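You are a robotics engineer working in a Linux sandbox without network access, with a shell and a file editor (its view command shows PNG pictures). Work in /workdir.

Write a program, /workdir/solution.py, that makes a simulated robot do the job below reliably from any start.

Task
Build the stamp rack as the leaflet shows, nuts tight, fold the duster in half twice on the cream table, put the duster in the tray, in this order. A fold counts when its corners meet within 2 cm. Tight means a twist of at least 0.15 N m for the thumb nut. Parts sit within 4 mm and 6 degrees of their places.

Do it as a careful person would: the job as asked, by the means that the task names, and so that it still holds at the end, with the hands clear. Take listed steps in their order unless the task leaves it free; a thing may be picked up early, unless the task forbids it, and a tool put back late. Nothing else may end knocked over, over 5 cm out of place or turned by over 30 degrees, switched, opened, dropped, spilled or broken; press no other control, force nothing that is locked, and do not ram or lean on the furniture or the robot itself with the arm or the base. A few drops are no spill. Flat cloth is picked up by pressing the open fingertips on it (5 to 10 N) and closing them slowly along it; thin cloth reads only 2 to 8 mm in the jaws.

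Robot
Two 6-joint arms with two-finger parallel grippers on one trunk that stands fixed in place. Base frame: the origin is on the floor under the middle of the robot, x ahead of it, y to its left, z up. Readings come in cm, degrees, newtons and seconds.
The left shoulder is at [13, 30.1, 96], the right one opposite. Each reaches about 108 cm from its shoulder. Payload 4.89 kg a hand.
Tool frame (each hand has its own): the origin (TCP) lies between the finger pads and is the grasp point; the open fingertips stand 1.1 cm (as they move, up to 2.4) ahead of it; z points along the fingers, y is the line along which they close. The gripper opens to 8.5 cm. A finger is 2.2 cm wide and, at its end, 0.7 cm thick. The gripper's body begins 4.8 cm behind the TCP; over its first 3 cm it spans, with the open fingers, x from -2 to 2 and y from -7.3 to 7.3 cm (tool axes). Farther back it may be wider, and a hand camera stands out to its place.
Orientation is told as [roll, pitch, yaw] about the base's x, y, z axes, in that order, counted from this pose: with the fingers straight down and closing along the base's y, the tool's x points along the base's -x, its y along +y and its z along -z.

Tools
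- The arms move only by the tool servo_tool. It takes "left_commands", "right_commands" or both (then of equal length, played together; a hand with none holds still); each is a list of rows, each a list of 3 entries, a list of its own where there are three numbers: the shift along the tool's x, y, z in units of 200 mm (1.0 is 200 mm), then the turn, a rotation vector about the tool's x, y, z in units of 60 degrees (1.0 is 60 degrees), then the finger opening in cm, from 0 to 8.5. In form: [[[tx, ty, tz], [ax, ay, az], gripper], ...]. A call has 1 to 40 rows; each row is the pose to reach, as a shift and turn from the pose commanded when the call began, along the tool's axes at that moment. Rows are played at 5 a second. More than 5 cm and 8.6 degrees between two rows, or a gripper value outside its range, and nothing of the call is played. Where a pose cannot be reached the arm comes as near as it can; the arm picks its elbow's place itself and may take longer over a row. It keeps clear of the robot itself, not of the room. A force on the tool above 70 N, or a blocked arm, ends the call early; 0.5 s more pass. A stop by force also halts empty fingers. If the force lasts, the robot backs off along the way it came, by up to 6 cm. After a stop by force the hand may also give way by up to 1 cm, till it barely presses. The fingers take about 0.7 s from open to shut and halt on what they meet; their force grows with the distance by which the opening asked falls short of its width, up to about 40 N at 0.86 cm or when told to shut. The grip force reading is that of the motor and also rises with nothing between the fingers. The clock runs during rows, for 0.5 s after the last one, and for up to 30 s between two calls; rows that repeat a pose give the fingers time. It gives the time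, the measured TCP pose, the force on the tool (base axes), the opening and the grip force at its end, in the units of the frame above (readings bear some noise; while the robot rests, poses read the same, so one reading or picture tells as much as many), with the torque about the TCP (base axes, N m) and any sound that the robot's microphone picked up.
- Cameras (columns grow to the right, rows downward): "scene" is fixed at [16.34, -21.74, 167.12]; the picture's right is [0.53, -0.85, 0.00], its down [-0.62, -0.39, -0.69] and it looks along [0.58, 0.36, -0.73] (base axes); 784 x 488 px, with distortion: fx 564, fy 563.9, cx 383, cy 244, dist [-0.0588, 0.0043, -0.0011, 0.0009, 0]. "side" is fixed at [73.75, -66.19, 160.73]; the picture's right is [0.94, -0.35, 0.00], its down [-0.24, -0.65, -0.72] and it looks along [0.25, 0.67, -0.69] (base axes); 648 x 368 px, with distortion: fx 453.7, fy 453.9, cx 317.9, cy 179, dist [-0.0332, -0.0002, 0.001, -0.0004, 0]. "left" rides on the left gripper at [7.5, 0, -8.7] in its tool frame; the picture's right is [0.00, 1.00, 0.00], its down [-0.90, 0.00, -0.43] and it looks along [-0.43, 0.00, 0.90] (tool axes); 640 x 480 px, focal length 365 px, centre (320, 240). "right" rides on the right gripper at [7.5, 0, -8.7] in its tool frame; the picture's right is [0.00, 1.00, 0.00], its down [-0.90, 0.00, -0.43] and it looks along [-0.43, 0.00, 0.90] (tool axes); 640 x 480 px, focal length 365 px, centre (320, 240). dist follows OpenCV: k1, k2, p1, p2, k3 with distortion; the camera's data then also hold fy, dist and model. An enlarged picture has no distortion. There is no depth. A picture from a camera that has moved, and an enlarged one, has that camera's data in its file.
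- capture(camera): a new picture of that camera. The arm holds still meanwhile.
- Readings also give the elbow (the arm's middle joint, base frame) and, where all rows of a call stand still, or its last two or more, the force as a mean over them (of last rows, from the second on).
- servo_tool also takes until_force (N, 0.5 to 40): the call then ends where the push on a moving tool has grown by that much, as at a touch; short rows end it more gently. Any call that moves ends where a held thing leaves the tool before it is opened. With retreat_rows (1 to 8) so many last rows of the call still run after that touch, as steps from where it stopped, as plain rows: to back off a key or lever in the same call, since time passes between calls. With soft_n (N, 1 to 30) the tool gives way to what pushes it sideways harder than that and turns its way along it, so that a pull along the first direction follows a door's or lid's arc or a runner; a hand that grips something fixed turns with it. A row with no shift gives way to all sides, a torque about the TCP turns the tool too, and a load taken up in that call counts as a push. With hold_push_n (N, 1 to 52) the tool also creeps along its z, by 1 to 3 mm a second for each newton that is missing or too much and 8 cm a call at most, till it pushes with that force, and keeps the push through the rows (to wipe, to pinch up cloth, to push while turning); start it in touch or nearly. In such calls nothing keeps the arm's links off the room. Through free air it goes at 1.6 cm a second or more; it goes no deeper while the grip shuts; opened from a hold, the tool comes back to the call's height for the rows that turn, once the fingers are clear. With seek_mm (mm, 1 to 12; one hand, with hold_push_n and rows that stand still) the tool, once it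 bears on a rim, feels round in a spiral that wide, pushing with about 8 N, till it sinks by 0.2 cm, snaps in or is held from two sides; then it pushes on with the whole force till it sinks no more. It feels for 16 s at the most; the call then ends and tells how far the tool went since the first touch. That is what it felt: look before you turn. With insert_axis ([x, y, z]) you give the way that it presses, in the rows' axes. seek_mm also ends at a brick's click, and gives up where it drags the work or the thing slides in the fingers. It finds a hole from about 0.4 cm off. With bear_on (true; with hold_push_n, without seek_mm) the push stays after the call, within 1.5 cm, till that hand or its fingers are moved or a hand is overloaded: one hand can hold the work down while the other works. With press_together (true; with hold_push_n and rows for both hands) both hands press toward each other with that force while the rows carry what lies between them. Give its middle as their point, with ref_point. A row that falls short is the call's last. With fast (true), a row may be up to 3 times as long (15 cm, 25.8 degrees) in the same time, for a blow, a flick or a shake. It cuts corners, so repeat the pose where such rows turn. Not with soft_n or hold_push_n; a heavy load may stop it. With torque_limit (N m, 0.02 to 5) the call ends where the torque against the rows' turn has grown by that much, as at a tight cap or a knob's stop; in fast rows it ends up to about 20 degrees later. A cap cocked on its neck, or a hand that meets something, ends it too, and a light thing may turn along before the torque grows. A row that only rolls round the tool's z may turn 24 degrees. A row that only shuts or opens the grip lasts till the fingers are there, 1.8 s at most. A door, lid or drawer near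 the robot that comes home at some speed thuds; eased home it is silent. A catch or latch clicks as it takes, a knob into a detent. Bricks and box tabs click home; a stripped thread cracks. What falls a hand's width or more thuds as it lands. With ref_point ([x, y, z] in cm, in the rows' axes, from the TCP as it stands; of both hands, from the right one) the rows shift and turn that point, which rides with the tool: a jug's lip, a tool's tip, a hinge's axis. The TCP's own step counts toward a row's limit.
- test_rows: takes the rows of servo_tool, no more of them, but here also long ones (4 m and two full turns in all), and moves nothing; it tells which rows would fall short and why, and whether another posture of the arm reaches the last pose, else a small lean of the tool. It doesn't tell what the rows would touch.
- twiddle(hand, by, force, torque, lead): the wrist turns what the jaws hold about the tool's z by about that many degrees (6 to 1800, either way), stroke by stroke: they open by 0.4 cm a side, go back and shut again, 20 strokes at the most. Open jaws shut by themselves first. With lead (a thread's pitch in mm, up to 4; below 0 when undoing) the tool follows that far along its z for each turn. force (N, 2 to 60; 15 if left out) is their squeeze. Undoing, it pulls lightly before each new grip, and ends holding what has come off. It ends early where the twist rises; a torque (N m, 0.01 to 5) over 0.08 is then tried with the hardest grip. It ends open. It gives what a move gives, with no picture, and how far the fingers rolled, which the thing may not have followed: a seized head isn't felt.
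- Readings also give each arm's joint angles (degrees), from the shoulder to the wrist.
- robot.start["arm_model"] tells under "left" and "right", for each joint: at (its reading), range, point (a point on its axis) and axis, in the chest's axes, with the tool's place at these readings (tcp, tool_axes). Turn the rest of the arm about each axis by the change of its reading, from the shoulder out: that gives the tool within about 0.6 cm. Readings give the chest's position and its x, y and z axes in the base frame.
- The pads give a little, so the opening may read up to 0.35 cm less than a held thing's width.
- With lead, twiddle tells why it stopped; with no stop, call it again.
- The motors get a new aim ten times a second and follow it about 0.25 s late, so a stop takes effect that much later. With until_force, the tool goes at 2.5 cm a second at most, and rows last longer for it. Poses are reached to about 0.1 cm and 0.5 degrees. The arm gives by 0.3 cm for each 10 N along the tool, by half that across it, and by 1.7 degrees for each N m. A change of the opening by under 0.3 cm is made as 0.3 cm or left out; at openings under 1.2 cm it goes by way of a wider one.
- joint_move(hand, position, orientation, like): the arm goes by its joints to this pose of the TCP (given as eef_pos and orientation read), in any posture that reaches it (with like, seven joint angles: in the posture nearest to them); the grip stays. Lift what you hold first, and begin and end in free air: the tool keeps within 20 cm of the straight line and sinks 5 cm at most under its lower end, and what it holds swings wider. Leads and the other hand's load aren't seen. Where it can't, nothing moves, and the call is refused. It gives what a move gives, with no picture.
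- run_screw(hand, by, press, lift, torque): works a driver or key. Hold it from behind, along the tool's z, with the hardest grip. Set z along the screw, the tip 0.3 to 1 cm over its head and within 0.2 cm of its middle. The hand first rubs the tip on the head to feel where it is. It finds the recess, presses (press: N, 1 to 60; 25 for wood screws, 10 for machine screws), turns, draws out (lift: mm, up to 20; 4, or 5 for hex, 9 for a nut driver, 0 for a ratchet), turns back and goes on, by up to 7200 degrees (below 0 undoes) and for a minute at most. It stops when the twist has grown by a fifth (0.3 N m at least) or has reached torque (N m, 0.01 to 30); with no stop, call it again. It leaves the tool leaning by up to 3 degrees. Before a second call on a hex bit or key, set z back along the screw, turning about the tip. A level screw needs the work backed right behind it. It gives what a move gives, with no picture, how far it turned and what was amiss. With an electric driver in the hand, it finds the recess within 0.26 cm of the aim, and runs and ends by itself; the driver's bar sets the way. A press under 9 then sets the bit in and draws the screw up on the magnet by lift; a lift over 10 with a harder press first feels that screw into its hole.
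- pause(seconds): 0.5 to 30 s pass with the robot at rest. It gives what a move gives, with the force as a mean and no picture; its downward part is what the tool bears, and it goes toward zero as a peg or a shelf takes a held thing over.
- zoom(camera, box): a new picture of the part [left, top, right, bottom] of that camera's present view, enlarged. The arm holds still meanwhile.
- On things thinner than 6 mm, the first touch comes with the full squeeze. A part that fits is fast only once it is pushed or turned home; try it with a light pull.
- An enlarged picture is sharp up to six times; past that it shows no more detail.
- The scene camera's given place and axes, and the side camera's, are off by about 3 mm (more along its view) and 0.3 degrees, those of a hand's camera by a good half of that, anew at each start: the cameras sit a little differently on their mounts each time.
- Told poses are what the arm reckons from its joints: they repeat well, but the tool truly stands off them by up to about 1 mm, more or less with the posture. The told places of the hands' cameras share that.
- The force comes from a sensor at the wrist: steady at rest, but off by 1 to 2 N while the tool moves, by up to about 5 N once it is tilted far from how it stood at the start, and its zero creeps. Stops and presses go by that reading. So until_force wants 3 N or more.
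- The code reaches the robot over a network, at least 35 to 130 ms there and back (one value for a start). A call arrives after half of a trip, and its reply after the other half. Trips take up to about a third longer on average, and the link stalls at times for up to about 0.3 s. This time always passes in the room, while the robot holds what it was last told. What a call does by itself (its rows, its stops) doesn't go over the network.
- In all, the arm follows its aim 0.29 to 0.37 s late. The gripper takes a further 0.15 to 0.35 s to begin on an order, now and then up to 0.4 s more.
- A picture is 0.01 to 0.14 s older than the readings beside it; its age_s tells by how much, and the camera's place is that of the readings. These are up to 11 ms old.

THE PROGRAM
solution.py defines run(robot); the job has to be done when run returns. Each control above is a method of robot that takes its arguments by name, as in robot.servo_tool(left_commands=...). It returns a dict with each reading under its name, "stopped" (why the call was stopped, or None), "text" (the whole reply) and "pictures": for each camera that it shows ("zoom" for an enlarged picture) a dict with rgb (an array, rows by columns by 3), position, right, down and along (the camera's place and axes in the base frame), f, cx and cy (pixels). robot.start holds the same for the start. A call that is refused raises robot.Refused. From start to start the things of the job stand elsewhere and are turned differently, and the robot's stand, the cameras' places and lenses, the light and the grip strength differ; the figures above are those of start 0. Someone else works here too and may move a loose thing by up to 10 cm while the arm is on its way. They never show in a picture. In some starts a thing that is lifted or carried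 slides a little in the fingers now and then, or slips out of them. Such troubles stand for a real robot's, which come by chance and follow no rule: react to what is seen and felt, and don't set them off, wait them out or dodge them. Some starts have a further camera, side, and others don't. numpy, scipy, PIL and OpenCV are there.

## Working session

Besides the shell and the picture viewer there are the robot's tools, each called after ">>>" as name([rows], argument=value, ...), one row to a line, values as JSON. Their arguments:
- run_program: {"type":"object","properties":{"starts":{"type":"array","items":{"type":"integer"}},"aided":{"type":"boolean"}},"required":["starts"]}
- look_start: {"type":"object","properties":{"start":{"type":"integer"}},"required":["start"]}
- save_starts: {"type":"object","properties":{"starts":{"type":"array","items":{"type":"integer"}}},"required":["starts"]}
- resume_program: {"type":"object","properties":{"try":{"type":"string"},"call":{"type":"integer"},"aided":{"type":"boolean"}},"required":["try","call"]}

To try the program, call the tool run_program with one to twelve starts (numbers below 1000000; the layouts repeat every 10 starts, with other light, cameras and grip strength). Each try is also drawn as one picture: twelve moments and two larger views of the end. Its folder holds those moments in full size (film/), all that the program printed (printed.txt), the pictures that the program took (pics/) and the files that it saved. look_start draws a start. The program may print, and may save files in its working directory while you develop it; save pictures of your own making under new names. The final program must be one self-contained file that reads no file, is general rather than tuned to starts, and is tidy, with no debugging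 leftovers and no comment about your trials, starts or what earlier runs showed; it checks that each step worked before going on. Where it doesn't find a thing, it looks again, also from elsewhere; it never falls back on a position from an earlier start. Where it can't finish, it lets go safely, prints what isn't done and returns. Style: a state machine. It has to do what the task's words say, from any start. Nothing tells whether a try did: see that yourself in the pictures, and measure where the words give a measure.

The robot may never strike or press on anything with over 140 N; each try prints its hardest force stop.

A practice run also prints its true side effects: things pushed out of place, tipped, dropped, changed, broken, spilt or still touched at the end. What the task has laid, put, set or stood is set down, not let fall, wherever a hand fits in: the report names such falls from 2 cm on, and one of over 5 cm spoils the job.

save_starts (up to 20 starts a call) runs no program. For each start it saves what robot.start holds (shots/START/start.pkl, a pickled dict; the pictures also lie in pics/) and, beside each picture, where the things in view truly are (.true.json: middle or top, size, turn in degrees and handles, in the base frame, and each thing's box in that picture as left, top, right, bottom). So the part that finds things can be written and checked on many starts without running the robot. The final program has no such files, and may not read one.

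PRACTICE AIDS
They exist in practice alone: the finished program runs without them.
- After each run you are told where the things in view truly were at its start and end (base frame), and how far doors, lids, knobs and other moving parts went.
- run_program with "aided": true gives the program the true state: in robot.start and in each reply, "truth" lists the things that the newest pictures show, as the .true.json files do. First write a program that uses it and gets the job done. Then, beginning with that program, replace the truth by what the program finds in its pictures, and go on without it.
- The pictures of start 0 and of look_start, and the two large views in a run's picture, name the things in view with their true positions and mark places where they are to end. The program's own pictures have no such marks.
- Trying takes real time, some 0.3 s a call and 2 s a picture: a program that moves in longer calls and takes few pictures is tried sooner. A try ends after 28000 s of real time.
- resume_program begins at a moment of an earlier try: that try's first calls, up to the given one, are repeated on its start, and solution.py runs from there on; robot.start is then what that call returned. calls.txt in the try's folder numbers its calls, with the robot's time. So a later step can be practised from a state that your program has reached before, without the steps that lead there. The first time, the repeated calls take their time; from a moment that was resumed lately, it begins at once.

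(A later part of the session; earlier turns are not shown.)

```bash
cd /workdir; wc -l src/*.py; cat src/80_cloth.py; cat src/90_job.py
```

```text
    28 src/00_head.py
   109 src/10_geom.py
   196 src/15_shapes.py
   271 src/20_arm.py
   255 src/30_vision.py
   202 src/40_bench.py
   296 src/50_plan.py
   266 src/60_handling.py
   330 src/70_rack.py
    59 src/75_outline.py
   215 src/80_cloth.py
    61 src/90_job.py
  2288 total
# ---------------------------------------------------------------- the duster

LONG, SHORT = 35.3, 24.0
# point: the middle between the open fingertips; inward: the direction toward the rest of the cloth;
# turns: the hand's possible yaws, counted from there; drift: how far the hand moves inward as it shuts.
Pinch = namedtuple("Pinch", "point inward turns opening drift")


def ridge_pinch(tip):
    """Gather a tip from both sides."""
    return Pinch(tip.point + 3.2 * tip.inward, tip.inward, (0, 180), 5.0, 0.0)


def edge_pinch(tip, opening=4.5, overlap=0.0):
    """Push an edge up against the inner finger, which stays where it is."""
    return Pinch(tip.point + (opening / 2 + overlap) * tip.inward, tip.inward, (90, -90), opening, opening / 2)


class Folder:
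    """Spreads, folds and carries the duster with both hands."""

    def __init__(self, rig, bench):
        self.rig, self.bench = rig, bench
        self.left, self.right = self.arms = rig.left, rig.right
        self.tray = Part("tray", "blue")
        self.holding = {}

    @property
    def front(self):
        return self.bench.limits[0][0]

    @property
    def lane(self):
        """The right and left end of the free stretch of table between the tray and the board."""
        left = self.bench.board.cloud[:, 1].min()
        return max(left - 46, -999 if self.tray.pose is None else self.tray.cloud[:, 1].max()), left

    def space(self):
        return Space(self.bench)

    def travel(self, goals, opening=None):
        """Take empty hands to their poses, over the rack's height."""
        ways = {}
        for arm, goal in goals.items():
            height = max(min(arm.aim[2, 3], goal[2, 3]), TABLE + 18)
            ends = [shifted(end, Z * max(height - end[2, 3], 0)) for end in (arm.aim, goal)]
            far = norm((goal[:3, 3] - arm.aim[:3, 3])[:2]) > 6
            ways[arm] = [arm.drawn_in(frame) for frame in (ends if far else [arm.aim, goal]) + [goal]]
        self.rig.follow(self.rig.together(ways, 4.5, opening, rest=1))

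    def carry(self, ways, step=3.0, rest=1):
        """Take the hands through their poses and check that they still hold the duster."""
        try:
            self.rig.follow(self.rig.together(ways, step, rest=rest))
        finally:
            self.note("carry", *[f"{arm.side} {arm.opening} {arm.force}" for arm in self.holding], "")  #DEV
            if any(arm.opening < 0.05 for arm in self.holding):
                raise Slipped("the duster slipped out of the fingers")

    def aside(self, arm):
        """A pose in which the hand is out of the way and out of sight."""
        y = self.lane[1] + 8 if arm is self.left else self.lane[0] - 14
        return hand_pose((self.front - 2, y, TABLE + 24))

    def outline(self, view, z=TABLE + 0.2):
        rack = [part for part in self.bench.known() if part.colour in ("walnut", "red")]
        try:  #DEV
            outline = None; outline = Outline(view, "red", z, rack)  #DEV
        finally:  #DEV
            self.draw(view, outline)  #DEV
        return Outline(view, "red", z, rack)

    def overview(self, arm=None, beyond=0.0):
        """The duster's outline as seen from high above the lane."""
        arm = arm or self.left
        y = np.mean(self.lane) - (14 if arm is self.right else 0)
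        goals = {other: self.aside(other) for other in self.arms if other not in self.holding}
        self.travel({**goals, arm: hand_pose((self.front + 13 + beyond, y, TABLE + 46))}, WIDE)
        return self.outline(self.rig.look(arm))

    def find_tray(self, attempt=0):
        y = self.bench.board.middle[1] - 70 + (0, -15, 15)[attempt % 3]
        self.travel({self.right: hand_pose((self.front + 15, y, TABLE + 44))}, WIDE)
        view = self.rig.look(self.right)
        frame = shifted(Outline(view, "blue", TABLE + TRAY_RIM).frame, -Z * TRAY_RIM)
        fit = fit_shape(self.tray.shape, frame, [view], SLIDING, COARSE)
        self.note("tray", fit.pose[:3, 3], bearing(fit.pose[:3, 0]), fit.score); self.draw(view, None)  #DEV
        if fit.score < 0.3:
            raise Setback("the tray is not in sight")
        self.tray.pose = fit.pose
        self.bench.fixtures = [self.tray]

    def pinch_pose(self, arm, pinch):
        """The cost and the pose of the hand that makes a pinch most easily, or None."""
        planner, space, options = Planner(self.bench, arm), self.space(), []
        for spin, slant in itertools.product(pinch.turns, (0, 12, -12, 24, -24, 36, -36)):
            frame = hand_pose(pinch.point, bearing(pinch.inward) + spin) @ pose((0, 0, 0), turn(Y * slant))
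            frame = frame @ pose((0.75 * np.sign(slant), 0, -fingertip(pinch.opening)))
            way = [shifted(frame, by) for by in (0.6 * Z, 0.6 * Z + pinch.drift * pinch.inward, 7 * Z)]
            strains = [planner.strain(at) for at in way]
            if None not in strains and all(space.admits_hand(arm, at, pinch.opening, 0.5) for at in way):
                options.append((max(strains) + abs(slant) / 2, frame))
        return min(options, key=lambda option: option[0], default=None)

    def pinch_poses(self, pinches):
        options = {arm: self.pinch_pose(arm, pinch) for arm, pinch in pinches.items()}
        if None in options.values():
            raise Setback("the hand cannot get at the duster there")
        return {arm: frame for arm, (_, frame) in options.items()}

    def pinch(self, pinches, force=8):
        """Press the open fingertips on the cloth and close them slowly along it."""
        frames = self.pinch_poses(pinches)
        self.carry({arm: [shifted(frame, 1.5 * Z)] for arm, frame in frames.items()}, 2.0, 0)
        self.rig.play(self.rig.together({arm: [shifted(frame, -0.2 * Z)] for arm, frame in frames.items()}, 0.45),
                      until_force=6)
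        for _ in range(4):
            tracks = {}
            for arm, pinch in pinches.items():
                first = min(arm.opening, pinch.opening)
                gaps = [first] * 5 + list(np.linspace(first, min(first, 0.9), 11)) + [0.0]
                tracks[arm] = [(shifted(arm.aim, (first - gap) / pinch.opening * pinch.drift * pinch.inward)
                                @ pose(Z * (fingertip(first) - fingertip(gap))), order)
                               for gap, order in zip(gaps, gaps[1:] + [0.0])]
            if not self.rig.play(tracks, hold_push_n=force):
                break
        self.note("pinched", *[f"{arm.side} {arm.opening} {arm.force} {arm.position}" for arm in pinches])  #DEV
        for arm, pinch in pinches.items():
            self.holding[arm] = pinch._replace(turns=[wrap(lean_and_yaw(arm.aim)[1] - bearing(pinch.inward))])
        self.carry({arm: [shifted(arm.aim, 2.0 * Z)] for arm in pinches}, 1.0)

    def take_tips(self, tips, make):
        """Look at the tips again from close by and pinch them; make gives a hand's pinch for a tip."""
        pinches = {arm: make(tip) for arm, tip in tips.items()}
        frames = self.pinch_poses(pinches)
        self.travel({arm: shifted(frame, 7 * Z) for arm, frame in frames.items()}, next(iter(pinches.values())).opening)
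        tips = {arm: self.outline(self.rig.look(arm)).tip_near(tip.point, 3.0) for arm, tip in tips.items()}
        self.pinch({arm: make(tip) for arm, tip in tips.items()})
        return tips

    def let_go(self):
        """Undo the pinches: the outer fingers back away, then the hands rise."""
        tracks = {}
        for arm, pinch in self.holding.items():
            outward = -heading(lean_and_yaw(arm.aim)[1] - pinch.turns[0])
            gaps = [0.0] + list(np.linspace(0, pinch.opening + 0.8, 7))
            tracks[arm] = [(shifted(arm.aim, gap / pinch.opening * pinch.drift * outward), max(order, 1.3))
                           for gap, order in zip(gaps, gaps[1:] + gaps[-1:])]
        self.holding = {}
        self.rig.play(tracks)
        self.carry({arm: [arm.drawn_in(shifted(arm.aim, 6 * Z))] for arm in tracks}, 2.0, 0)

    def reaching(self, arm, point, inward=None, spare=1.0):
        """The pose with the shut fingertips at a point, leant outward no more than the arm's length demands.

        inward is the bearing in which the cloth is to leave the fingers.
        """
        yaw = 0.0 if inward is None else inward + self.holding[arm].turns[0]
        for lean, twist in itertools.product(range(0, 50, 5), (0, 15, -15)):
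            frame = hand_pose(point, yaw + twist, lean, arm.outward(point)) @ pose(-Z * fingertip(0))
            if arm.reaches(frame, spare):
                break
        return frame

    def shake(self, *strokes):
        """Swing the hands to and fro; each stroke is a shift and the multiples of it to go through."""
        shifts = [share * np.array(shift) for shift, shares in strokes for share in shares] + [np.zeros(3)] * 4
        self.rig.play({arm: [(shifted(arm.aim, shift), 0.0) for shift in shifts] for arm in self.holding}, fast=True)

    def trail(self):
        """Shake the duster out from the left hand, then lay it out to the right. Returns the tip that hung lowest."""
        arm, x, left = self.left, self.front + 14, self.lane[1]
        start = arm.aim[:3, 3]
        points = [at_height(start, TABLE + 20) - 3 * heading(arm.outward(start)), (x, left - 30, TABLE + 46)]
        self.carry({arm: [self.reaching(arm, point, spare=5.0) for point in points]}, 4.0)
        self.shake((7 * Y, (1, 1, -1, -1) * 3), (7 * Z, (0, -1) + (1, -1) * 3 + (0,)), (7 * Y, (1, 1, -1, -1) * 3))
        points = [(x, left - 45, TABLE + 40), (x, left - 37, TABLE + 35), (x, left - 11, TABLE + 9),
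                  (x, left - 4, TABLE + 1.2)]
        self.carry({arm: [self.reaching(arm, point, -90) for point in points]})
        return self.overview(self.right).tip_toward(-Y)

    def abreast(self, x, height, span, slant):
        """The poses of both hands side by side over the lane; the cloth leaves them turned by slant toward +x."""
        y = np.mean(self.lane)
        return {arm: self.reaching(arm, (x, y + side * span / 2, TABLE + height), side * (slant - 90))
                for arm, side in zip(self.arms, (1, -1))}

    def carry_both(self, stages, step=3.0, rest=1):
        self.carry({arm: [stage[arm] for stage in stages] for arm in self.arms}, step, rest)

    def stretch(self, height, span, slant):
        """Lift the duster between both hands, draw it just taut and shake it. Returns the hands' distance."""
        x, slack = self.front + 15, min(span - 3, norm(self.left.position - self.right.position))
        self.carry_both([{arm: arm.drawn_in(shifted(arm.aim, 8 * Z)) for arm in self.arms},
                         self.abreast(x, height, max(slack, span - 6), slant)], 4.0)
        resting = self.right.force[1] - self.left.force[1]
        for span in np.arange(span, max(slack, span - 6), -0.9)[::-1]:
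            self.carry_both([self.abreast(x, height, span, slant)], rest=2)
            pull = (self.right.force[1] - self.left.force[1] - resting) / 2
            if pull > 2.0:
                span -= min(pull / 8, 0.8)
                break
        self.carry_both([self.abreast(x, height, span - 0.6, slant)], rest=0)
        self.shake((5 * X, (-1, -1, 0.5, 0.5) * 3))
        return span

    def lay_down(self, span, drop, first, last, slant, part=1.0):
        """Lay the hanging duster down, or a part of it, keeping it taut while going from x = first toward last."""
        self.carry_both([self.abreast(first, drop + 3, span, slant)], rest=2)
        bulge = math.copysign(3.0, last - first)
        self.carry_both([self.abreast(first + share * (last - first) + bulge * math.sin(math.pi * share),
                                      1.2 + (1 - share) * drop, span, slant) for share in np.linspace(0, part, 7)], 2.0)

    def note(self, *a): pass  #DEV
    def draw(self, *a): pass  #DEV
# ---------------------------------------------------------------- the job

class Job:
    """The state machine. Each state is a method that returns the next state, or None at the end."""

    PATIENCE = 6

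    def __init__(self, robot):
        self.rig = Rig(robot)
        self.builder = Builder(self.rig, self.rig.left)
        self.setbacks = 0
        self.fallback = self.prepare

    def run(self):
        state = self.prepare
        while state:
            try:
                state = state()
            except Setback as setback:
                print(f"{state.__name__}: {setback}")
                self.setbacks += 1
                state = self.fallback if self.setbacks <= self.PATIENCE else None

    def prepare(self):
        rig = self.rig
        for arm in (rig.left, rig.right):
            rig.calibrate(arm)
        rig.move(rig.right, [hand_pose((52, -25, TABLE + 28))])
        self.fallback = self.regroup
        return self.survey

    def regroup(self):
        self.builder.rise(4.0)
        self.builder.check_hold()
        if self.builder.load:
            self.builder.put_aside()
        return self.survey

    def survey(self):
        self.builder.survey(max(self.setbacks - 1, 0))
        return self.check_rack if self.builder.filled or self.setbacks else self.place_base

    def place_base(self):
        self.builder.prepare_site()
        return self.assemble

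    def assemble(self):
        index = self.builder.open_places[0]
        self.builder.fit(index)
        self.setbacks = 0
        return self.check_rack if PLACES[index].kind == "nut" or not self.builder.open_places else self.assemble

    def check_rack(self):
        self.builder.review(max(self.setbacks - 1, 0))
        if not self.builder.open_places:
            return None
        return self.assemble if self.builder.filled or self.builder.unfinished else self.place_base


def run(robot):
    Job(robot).run()
```

```bash
cd /workdir; cat src/00_head.py src/10_geom.py src/20_arm.py src/75_outline.py
```

```text
"""Build the stamp rack, fold the duster twice and put it in the tray.

Lengths are in cm, angles in degrees, forces in N. A pose is a 4 x 4 matrix in the base frame.
The job is a state machine (see Job): each state looks, acts, checks, and names the next state.
"""
import itertools
import math
from collections import namedtuple
from functools import cached_property, lru_cache

import cv2
import numpy as np
from scipy.ndimage import binary_fill_holes, gaussian_filter1d, grey_opening, maximum_filter1d
from scipy.spatial import ConvexHull, KDTree
from scipy.spatial.transform import Rotation

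TABLE = 74.0
X, Y, Z = np.eye(3)
DOWN = np.diag([-1.0, 1.0, -1.0])
WIDE = 8.5


class Setback(Exception):
    """A step did not work; the state may be tried again."""


class Slipped(Setback):
    """The fingers no longer hold what they should."""
# ---------------------------------------------------------------- geometry

def norm(v):
    return np.linalg.norm(v, axis=-1)


def unit(v):
    v = np.asarray(v, float)
    return v / np.maximum(norm(v), 1e-9)[..., None]


def wrap(angle, period=360.0):
    return (angle + period / 2) % period - period / 2


def bearing(v):
    return math.degrees(math.atan2(v[1], v[0]))


def heading(angle):
    return np.array([math.cos(math.radians(angle)), math.sin(math.radians(angle)), 0.0])


def angle_between(a, b):
    return math.degrees(math.acos(min(1.0, max(-1.0, unit(a) @ unit(b)))))


def cross(a, b):
    return np.array([a[1] * b[2] - a[2] * b[1], a[2] * b[0] - a[0] * b[2], a[0] * b[1] - a[1] * b[0]])


def turn(vector):
    """The rotation matrix of a rotation vector in degrees."""
    return cv2.Rodrigues(np.radians(np.asarray(vector, float)))[0]


def turn_vector(rotation):
    return Rotation.from_matrix(rotation).as_rotvec(degrees=True)


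def swing(a, b):
    """The shortest rotation vector that takes direction a to direction b."""
    axis = cross(a, b)
    if norm(axis) < 1e-6:
        axis = cross(a, X if abs(a[0]) < 0.9 else Y)
    return unit(axis) * angle_between(a, b)


def pose(position, rotation=None):
    result = np.eye(4)
    result[:3, 3] = position
    if rotation is not None:
        result[:3, :3] = rotation
    return result


def level(position, yaw=0.0):
    return pose(position, turn(Z * yaw))


def inverse(frame):
    return pose(-frame[:3, :3].T @ frame[:3, 3], frame[:3, :3].T)


def apply(frame, points):
    return np.asarray(points, float) @ frame[:3, :3].T + frame[:3, 3]


def shifted(frame, by):
    return pose(frame[:3, 3] + by, frame[:3, :3])


def at_height(point, z):
    return np.array([point[0], point[1], z], float)


def hand_pose(position, yaw=0.0, lean=0.0, toward=0.0):
    """Fingers down and turned by yaw, then leant so that they point toward a bearing."""
    return pose(position, turn(heading(toward - 90) * lean) @ turn(Z * yaw) @ DOWN)


def lean_and_yaw(frame):
    """Split a tool's orientation into its lean (a rotation vector) and its yaw."""
    lean = swing(-Z, frame[:3, 2])
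    return lean, bearing(-(turn(-lean) @ frame[:3, 0]))


def box_corners(low, high):
    return np.array(list(itertools.product(*zip(low, high))), float)


def rectangle(depth, width, middle=(0.0, 0.0)):
    return np.array([(-1, -1), (1, -1), (1, 1), (-1, 1)]) * (depth / 2, width / 2) + middle


def circle(radius, middle=(0.0, 0.0), count=16):
    angles = np.arange(count) * 2 * np.pi / count
    return np.c_[np.cos(angles), np.sin(angles)] * radius + middle


def stations(length, pitch):
    """Evenly spread fractions along a length, about one for each pitch."""
    count = max(1, round(length / pitch))
    return (np.arange(count) + 0.5) / count


def segment_distance(points, a, b):
    share = np.clip((points - a) @ (b - a) / max((b - a) @ (b - a), 1e-9), 0, 1)
    return norm(points - a - share[..., None] * (b - a))
# ---------------------------------------------------------------- the arms

CAMERA = np.array([7.5, 0.0, -8.7])
GIVE = 0.03
LANDMARKS = np.array([(0, 0, 0), (0, 0, -20), CAMERA])
Posture = namedtuple("Posture", "pan roll spare joints")


def fingertip(opening):
    """How far the fingertips stand ahead of the TCP."""
    return math.sqrt(5.715 ** 2 - (opening / 2 - 0.6) ** 2) - 3.285


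@lru_cache(maxsize=256)
def hand_boxes(opening):
    """The hand as boxes (low and high corner, tool frame); the first four are the fingers."""
    tip, gap, outer = fingertip(opening), opening / 2, 6.3 + 0.12 * opening
    paired = [(1.1, gap, gap + 0.7, tip - 3.8, tip),
              (0.8, gap + 0.7, gap + 1.35, tip - 3.8, tip - 0.65),
              (1.9, max(gap - 0.3, 0), gap + 3.0, tip - 5.4, tip - 3.8),
              (2.0, min(gap, 2.5), (gap + 3.6 + outer) / 2, tip - 6.9, tip - 5.4),
              (2.0, min(gap, 2.5), outer, -9.6, tip - 6.9)]
    boxes = []
    for half, near, far, back, front in paired:
        boxes += [((-half, near, back), (half, far, front)), ((-half, -far, back), (half, -near, front))]
    boxes += [((-1.6, -4.3, -9.6), (1.6, 4.3, -4.8)), ((-3.6, -3.8, -20), (3.6, 3.8, -9.6)),
              ((-5.4, -1.6, -12.5), (-3, 1.6, -8)), ((3, -1.5, -13), (10, 1.5, -7.9))]
    return np.array(boxes)


class Arm:
    """One arm: its readings, the pose it was last told to take, and what it can reach."""

    def __init__(self, side, start):
        self.side = side
        model = start["arm_model"][side]
        point, axis = np.array(model["point"]), np.array(model["axis"])
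        across = axis[1]
        self.shoulder = point[0] + start["chest position"]
        self.upper = norm(cross(point[3] - point[1], across))
        self.fore = norm(cross(point[4] - point[3], across))
        self.offset = (point[5] - point[0]) @ across
        self.knuckle = abs((point[6] - point[5]) @ axis[5])
        self.length = abs((np.array(model["tcp"]) - point[5]) @ axis[6])
        self.camera_shift = np.zeros(3)
        self.white = None
        self.read(start)
        self.aim = self.pose
        self.grip = min(self.opening, WIDE)

    def read(self, reply):
        rotation = Rotation.from_euler("xyz", reply[f"{self.side}_orientation"], degrees=True)
        self.pose = pose(reply[f"{self.side}_eef_pos"], rotation.as_matrix() @ DOWN)
        self.force = np.array(reply[f"{self.side}_wrist_force"], float)
        self.torque = np.array(reply[f"{self.side}_torque"], float)
        self.opening = float(reply[f"{self.side}_opening"])

    @property
    def position(self):
        return self.pose[:3, 3]

    @property
    def unloaded(self):
        """Where the tool would be if the arm did not give way to a clear push."""
        return shifted(self.pose, -GIVE * self.force * (norm(self.force) > 7))

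    def posture(self, frame):
        """The arm's posture for a tool pose; spare is below zero if a limit is passed."""
        along = frame[:3, 2]
        wrist = frame[:3, 3] - self.length * along - self.shoulder
        radius = max(math.hypot(wrist[0], wrist[1]), abs(self.offset) + 1)
        pan = bearing(wrist) - math.degrees(math.asin(self.offset / radius))
        out, across = heading(pan), heading(pan + 90)
        link = cross(along, across)
        squareness = math.sqrt(link @ link)
        link /= max(squareness, 1e-6)
        knuckle = wrist - self.knuckle * link
        end = knuckle - self.offset * across
        span = math.sqrt(end @ end)
        roll = math.degrees(math.atan2(cross(link, frame[:3, 0]) @ along, -link @ frame[:3, 0]))
        spare = min(self.upper + self.fore - 0.5 - span, span - 24,
                    (171 - abs(roll)) / 3, (squareness - 0.5) * 30)
        raised = math.acos(min(1.0, (self.upper ** 2 + span ** 2 - self.fore ** 2) / (2 * self.upper * span)))
        rise = math.atan2(end[2], end @ out) + raised
        elbow = self.upper * (math.cos(rise) * out + math.sin(rise) * Z)
        joints = np.array([wrist + 8 * along, wrist - 2 * along, wrist, knuckle - 2 * link, knuckle, end, elbow])
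        return Posture(pan, roll, spare, joints + self.shoulder)

    def reaches(self, frame, spare=0.0):
        return self.posture(frame).spare >= spare

    def outward(self, point):
        return bearing(np.asarray(point)[:2] - self.shoulder[:2])

    def drawn_in(self, frame):
        """The pose, moved toward the shoulder as far as the arm's length demands."""
        inward = -heading(self.outward(frame[:3, 3]))
        for distance in np.arange(0, 25, 0.25):
            if self.reaches(shifted(frame, inward * distance)):
                return shifted(frame, inward * distance)
        return frame

    def between(self, start, goal):
        """The way between two poses as a function of its share, and the angle turned on it.

        The hand turns the way round that keeps the last joint inside its range.
        """
        (lean0, yaw0), (lean1, yaw1) = lean_and_yaw(start), lean_and_yaw(goal)
        first, last = self.posture(start), self.posture(goal)
        expected = last.roll + last.pan - first.roll - first.pan
        spin = expected + wrap(yaw1 - yaw0 - expected)

        def way(share):
            rotation = turn(lean0 + share * (lean1 - lean0)) @ turn(Z * (yaw0 + share * spin)) @ DOWN
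            return pose(start[:3, 3] + share * (goal[:3, 3] - start[:3, 3]), rotation)

        probes = [way(share)[:3, :3] for share in np.linspace(0, 1, 5)]
        return way, 4 * max(norm(turn_vector(a.T @ b)) for a, b in zip(probes, probes[1:]))

    def line(self, goals, step=4.0, start=None):
        """Poses through the goals, near enough to each other to be rows."""
        poses, start = [], self.aim if start is None else start
        for goal in goals:
            way, angle = self.between(start, goal)
            count = max(1, math.ceil(norm(goal[:3, 3] - start[:3, 3]) / step), math.ceil(angle / 7.8))
            poses += [way((k + 1) / count) for k in range(count)]
            start = goal
        return poses

    def row(self, frame, grip):
        change = inverse(self.aim) @ frame
        return [(change[:3, 3] / 20).tolist(), (turn_vector(change[:3, :3]) / 60).tolist(), float(grip)]


class Rig:
    """The robot's controls, in terms of poses in the base frame."""

    def __init__(self, robot):
        self.robot = robot
        self.left, self.right = Arm("left", robot.start), Arm("right", robot.start)
        self.reply = robot.start
        self.heard = ""

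    def servo(self, commands, **options):
        rows = {f"{arm.side}_commands": rows for arm, rows in commands.items()}
        try:
            self.reply = self.robot.servo_tool(**rows, **options)
        except self.robot.Refused as refusal:
            raise Setback(f"a move was refused: {refusal}") from refusal
        self.left.read(self.reply)
        self.right.read(self.reply)
        self.heard += "".join(line for line in self.reply["text"].splitlines() if "heard" in line)
        return self.reply["stopped"]

    def play(self, tracks, **options):
        """Play equally long lists of (pose, opening). Returns why the call stopped early, or None."""
        tracks = {arm: list(track) for arm, track in tracks.items()}
        while any(tracks.values()):
            count = 40
            for arm, track in tracks.items():
                turned = [np.trace(arm.aim[:3, :3].T @ frame[:3, :3]) < -0.9 for frame, _ in track[:count]]
                count = max(1, turned.index(True)) if any(turned) else len(turned)
            commands = {arm: [arm.row(*entry) for entry in track[:count]] for arm, track in tracks.items()}
            stopped = self.servo(commands, **options)
            if not stopped and "hand out of" in self.reply["text"]:
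                stopped = "out of reach"
            for arm, track in tracks.items():
                arm.aim, arm.grip = track[count - 1]
                del track[:count]
                astray = norm(arm.position - arm.aim[:3, 3]) > 0.8 + 0.07 * norm(arm.force)
                if astray and not stopped and "hold_push_n" not in options:
                    stopped = "fell short"
            for arm in tracks:
                if stopped or "hold_push_n" in options:
                    arm.aim = arm.unloaded
                elif norm(arm.force) < 5:
                    arm.aim = arm.between(arm.aim, arm.pose)[0](0.35)
            if stopped:
                return stopped
        return None

    def follow(self, tracks):
        """Play tracks through free air. If anything stops them, go back a little; that is a setback."""
        ways = {arm: [arm.aim] + [frame for frame, _ in track] for arm, track in tracks.items()}
        stopped = self.play(tracks)
        if stopped:
            for arm, way in ways.items():
                reached = np.argmin([norm(apply(frame, LANDMARKS) - apply(arm.pose, LANDMARKS)).sum() for frame in way])
                self.glide(arm, way[max(reached - 2, 0):reached + 1][::-1])
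            raise Setback(f"the hand stopped on its way ({stopped})")

    def glide(self, arm, goals, step=4.0, grip=None, rest=0, **options):
        """Move one hand through the goals. Returns why it stopped early, or None."""
        poses = arm.line(goals, step)
        grip = arm.grip if grip is None else grip
        return self.play({arm: [(frame, grip) for frame in poses + poses[-1:] * rest]}, **options)

    def move(self, arm, goals, step=4.0, grip=None, rest=0):
        """Move one hand through free air; anything that stops it is a setback."""
        stopped = self.glide(arm, goals, step, grip, rest)
        if stopped == "fell short":
            stopped = self.glide(arm, goals[-1:], step, grip, rest)
        if stopped:
            raise Setback(f"the {arm.side} hand stopped on its way ({stopped})")

    def together(self, goals, step=3.0, grip=None, rest=0):
        """Tracks that take the hands through equally many goals, arriving at each at the same time."""
        tracks = {arm: [] for arm in goals}
        for stage in zip(*goals.values()):
            starts = [track[-1][0] if track else arm.aim for arm, track in tracks.items()]
            count = max(len(arm.line([goal], step, start)) for arm, start, goal in zip(goals, starts, stage))
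            for arm, start, goal in zip(goals, starts, stage):
                way = arm.between(start, goal)[0]
                tracks[arm] += [(way((k + 1) / count), arm.grip if grip is None else grip) for k in range(count)]
        return {arm: track + track[-1:] * rest for arm, track in tracks.items()}

    def set_grip(self, arm, opening):
        self.play({arm: [(arm.aim, opening)]})

    def settle(self, arm, goal, point=(0.0, 0.0, 0.0), tolerance=0.04, tries=5):
        """Nudge the hand until a point that rides with it is over its place in the goal pose."""
        for _ in range(tries):
            error = apply(goal, point) - apply(arm.pose, point)
            if norm(error[:2]) <= tolerance and abs(error[2]) <= 0.15:
                return
            self.move(arm, [shifted(arm.aim, 0.8 * error)])

    def roll(self, arm, angle, grip, sink=0.0, step=23.0, lead_in=0, end_grip=None, **options):
        """Turn the hand about its own axis, sinking as it goes."""
        count = max(1, math.ceil(abs(angle) / step))
        shares = [0.0] * lead_in + [(k + 1) / count for k in range(count)]
        rows = [[[0.0, 0.0, share * sink / 20], [0.0, 0.0, share * angle / 60], grip] for share in shares]
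        if end_grip is not None:
            rows.append(rows[-1][:2] + [end_grip])
        stopped = self.servo({arm: rows}, **options)
        arm.grip = rows[-1][2]
        arm.aim = arm.unloaded if stopped or "hold_push_n" in options else arm.aim @ level(Z * sink, angle)
        return stopped

    def calibrate(self, arm):
        """Learn the table's white and, from the open fingers, where the hand's camera really sits."""
        if arm.opening < WIDE - 0.2:
            self.set_grip(arm, WIDE)
        arm.white = self.look(arm).white
        shift, score = camera_offset([self.look(arm, (left, 270, left + 160, 390)) for left in (80, 400)])
        if score > 0.5:
            arm.camera_shift = arm.camera_shift + shift

    def look(self, arm, box=None):
        """A picture from the hand's camera, enlarged if a box is given."""
        try:
            if box is None:
                picture = self.robot.capture(camera=arm.side)["pictures"][arm.side]
            else:
                picture = self.robot.zoom(camera=arm.side, box=[int(v) for v in box])["pictures"]["zoom"]
        except self.robot.Refused as refusal:
            raise Setback(f"a picture was refused: {refusal}") from refusal
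        return View(picture, arm.pose, arm.opening, arm.camera_shift, arm.white)

    def look_at(self, arm, points, margin=1.0):
        """An enlarged picture that just holds the points."""
        local = apply(inverse(arm.pose), points) - CAMERA - arm.camera_shift
        depth = np.maximum(local @ (-0.43, 0.0, 0.903), 1.0)
        pixels = np.c_[local[:, 1], local @ (-0.903, 0.0, -0.43)] * 365 / depth[:, None] + (320, 240)
        border = margin * 365 / depth.min()
        low, high = np.maximum(pixels.min(0) - border, 0), np.minimum(pixels.max(0) + border, (640, 480))
        size = np.array([4, 3]) * math.ceil(np.clip(max((high - low) / (4, 3)), 32, 160))
        if size[0] > 560:
            return self.look(arm)
        corner = np.clip(np.round((low + high - size) / 2), 0, (640, 480) - size)
        return self.look(arm, [*corner, *(corner + size)])
# ---------------------------------------------------------------- silhouettes

# inward: the direction that halves the angle; sharpness: by how much the outline turns right at the point.
Tip = namedtuple("Tip", "point inward angle sharpness")


class Outline:
    """The silhouette of the largest thing of a colour in a view, laid onto a level plane."""

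    PITCH = 0.1

    def __init__(self, view, colour, z, others=()):
        mask = (view.likeness(colour) > 0.5).astype(np.uint8) * view.clear
        for part in others:
            hull = view.project(apply(part.pose, part.shape.hull))
            cv2.fillConvexPoly(mask, cv2.convexHull(hull.round().astype(np.int32)), 0)
        mask = cv2.morphologyEx(mask, cv2.MORPH_CLOSE, np.ones((3, 3), np.uint8))
        contours = cv2.findContours(mask, cv2.RETR_EXTERNAL, cv2.CHAIN_APPROX_NONE)[0]
        contour = max(contours, key=cv2.contourArea, default=None)
        if contour is None or cv2.contourArea(contour) < 1500:
            raise Setback(f"nothing large and {colour} is in sight")
        ring = view.onto(np.r_[contour[:, 0], contour[:1, 0]], z)
        run = np.r_[0, np.cumsum(norm(np.diff(ring, axis=0)))]
        ring = np.column_stack([np.interp(np.arange(0, run[-1], self.PITCH), run, column) for column in ring.T])
        self.points = gaussian_filter1d(ring, 1.0, axis=0, mode="wrap")
        self.free = pick_pixels(cv2.erode(view.clear, np.ones((7, 7), np.uint8)), view.project(self.points)) > 0
        self.polygon = self.points[:, :2].astype(np.float32)
        self.area = cv2.contourArea(self.polygon)
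        (x, y), sides, angle = cv2.minAreaRect(self.polygon)
        self.length, self.width = max(sides), min(sides)
        self.frame = level((x, y, z), wrap(angle + 90 * (sides[0] > sides[1]), 180))

    def depth(self, point):
        """How far inside the silhouette a point is (below zero: outside)."""
        return cv2.pointPolygonTest(self.polygon, (float(point[0]), float(point[1])), True)

    def legs(self, length):
        return [unit(np.roll(self.points, side * round(length / self.PITCH), 0) - self.points) for side in (1, -1)]

    @cached_property
    def tips(self):
        """The places where the outline comes to a point."""
        wide, close = (np.degrees(np.arccos(np.clip((a * b).sum(1), -1, 1))) for a, b in map(self.legs, (2.5, 0.7)))
        inward, blunt = unit(sum(self.legs(4.0))), wide + 0.5 * close
        peaks = np.flatnonzero((blunt == -maximum_filter1d(-blunt, 41, mode="wrap")) & (wide < 150) & self.free)
        return [Tip(self.points[k], inward[k], wide[k], 180 - close[k])
                for k in peaks if self.depth(self.points[k] + inward[k]) > 0]

    def tip_toward(self, direction):
        """The tip that lies farthest in a direction."""
        if not self.tips:
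            raise Setback("the duster shows no corner")
        return max(self.tips, key=lambda tip: tip.point @ unit(direction) - tip.angle / 40)

    def tip_near(self, point, within):
        tips = [tip for tip in self.tips if norm((tip.point - point)[:2]) < within]
        if not tips:
            raise Setback("the duster's corner is no longer where it was")
        return min(tips, key=lambda tip: norm((tip.point - point)[:2]) + tip.angle / 40)
```

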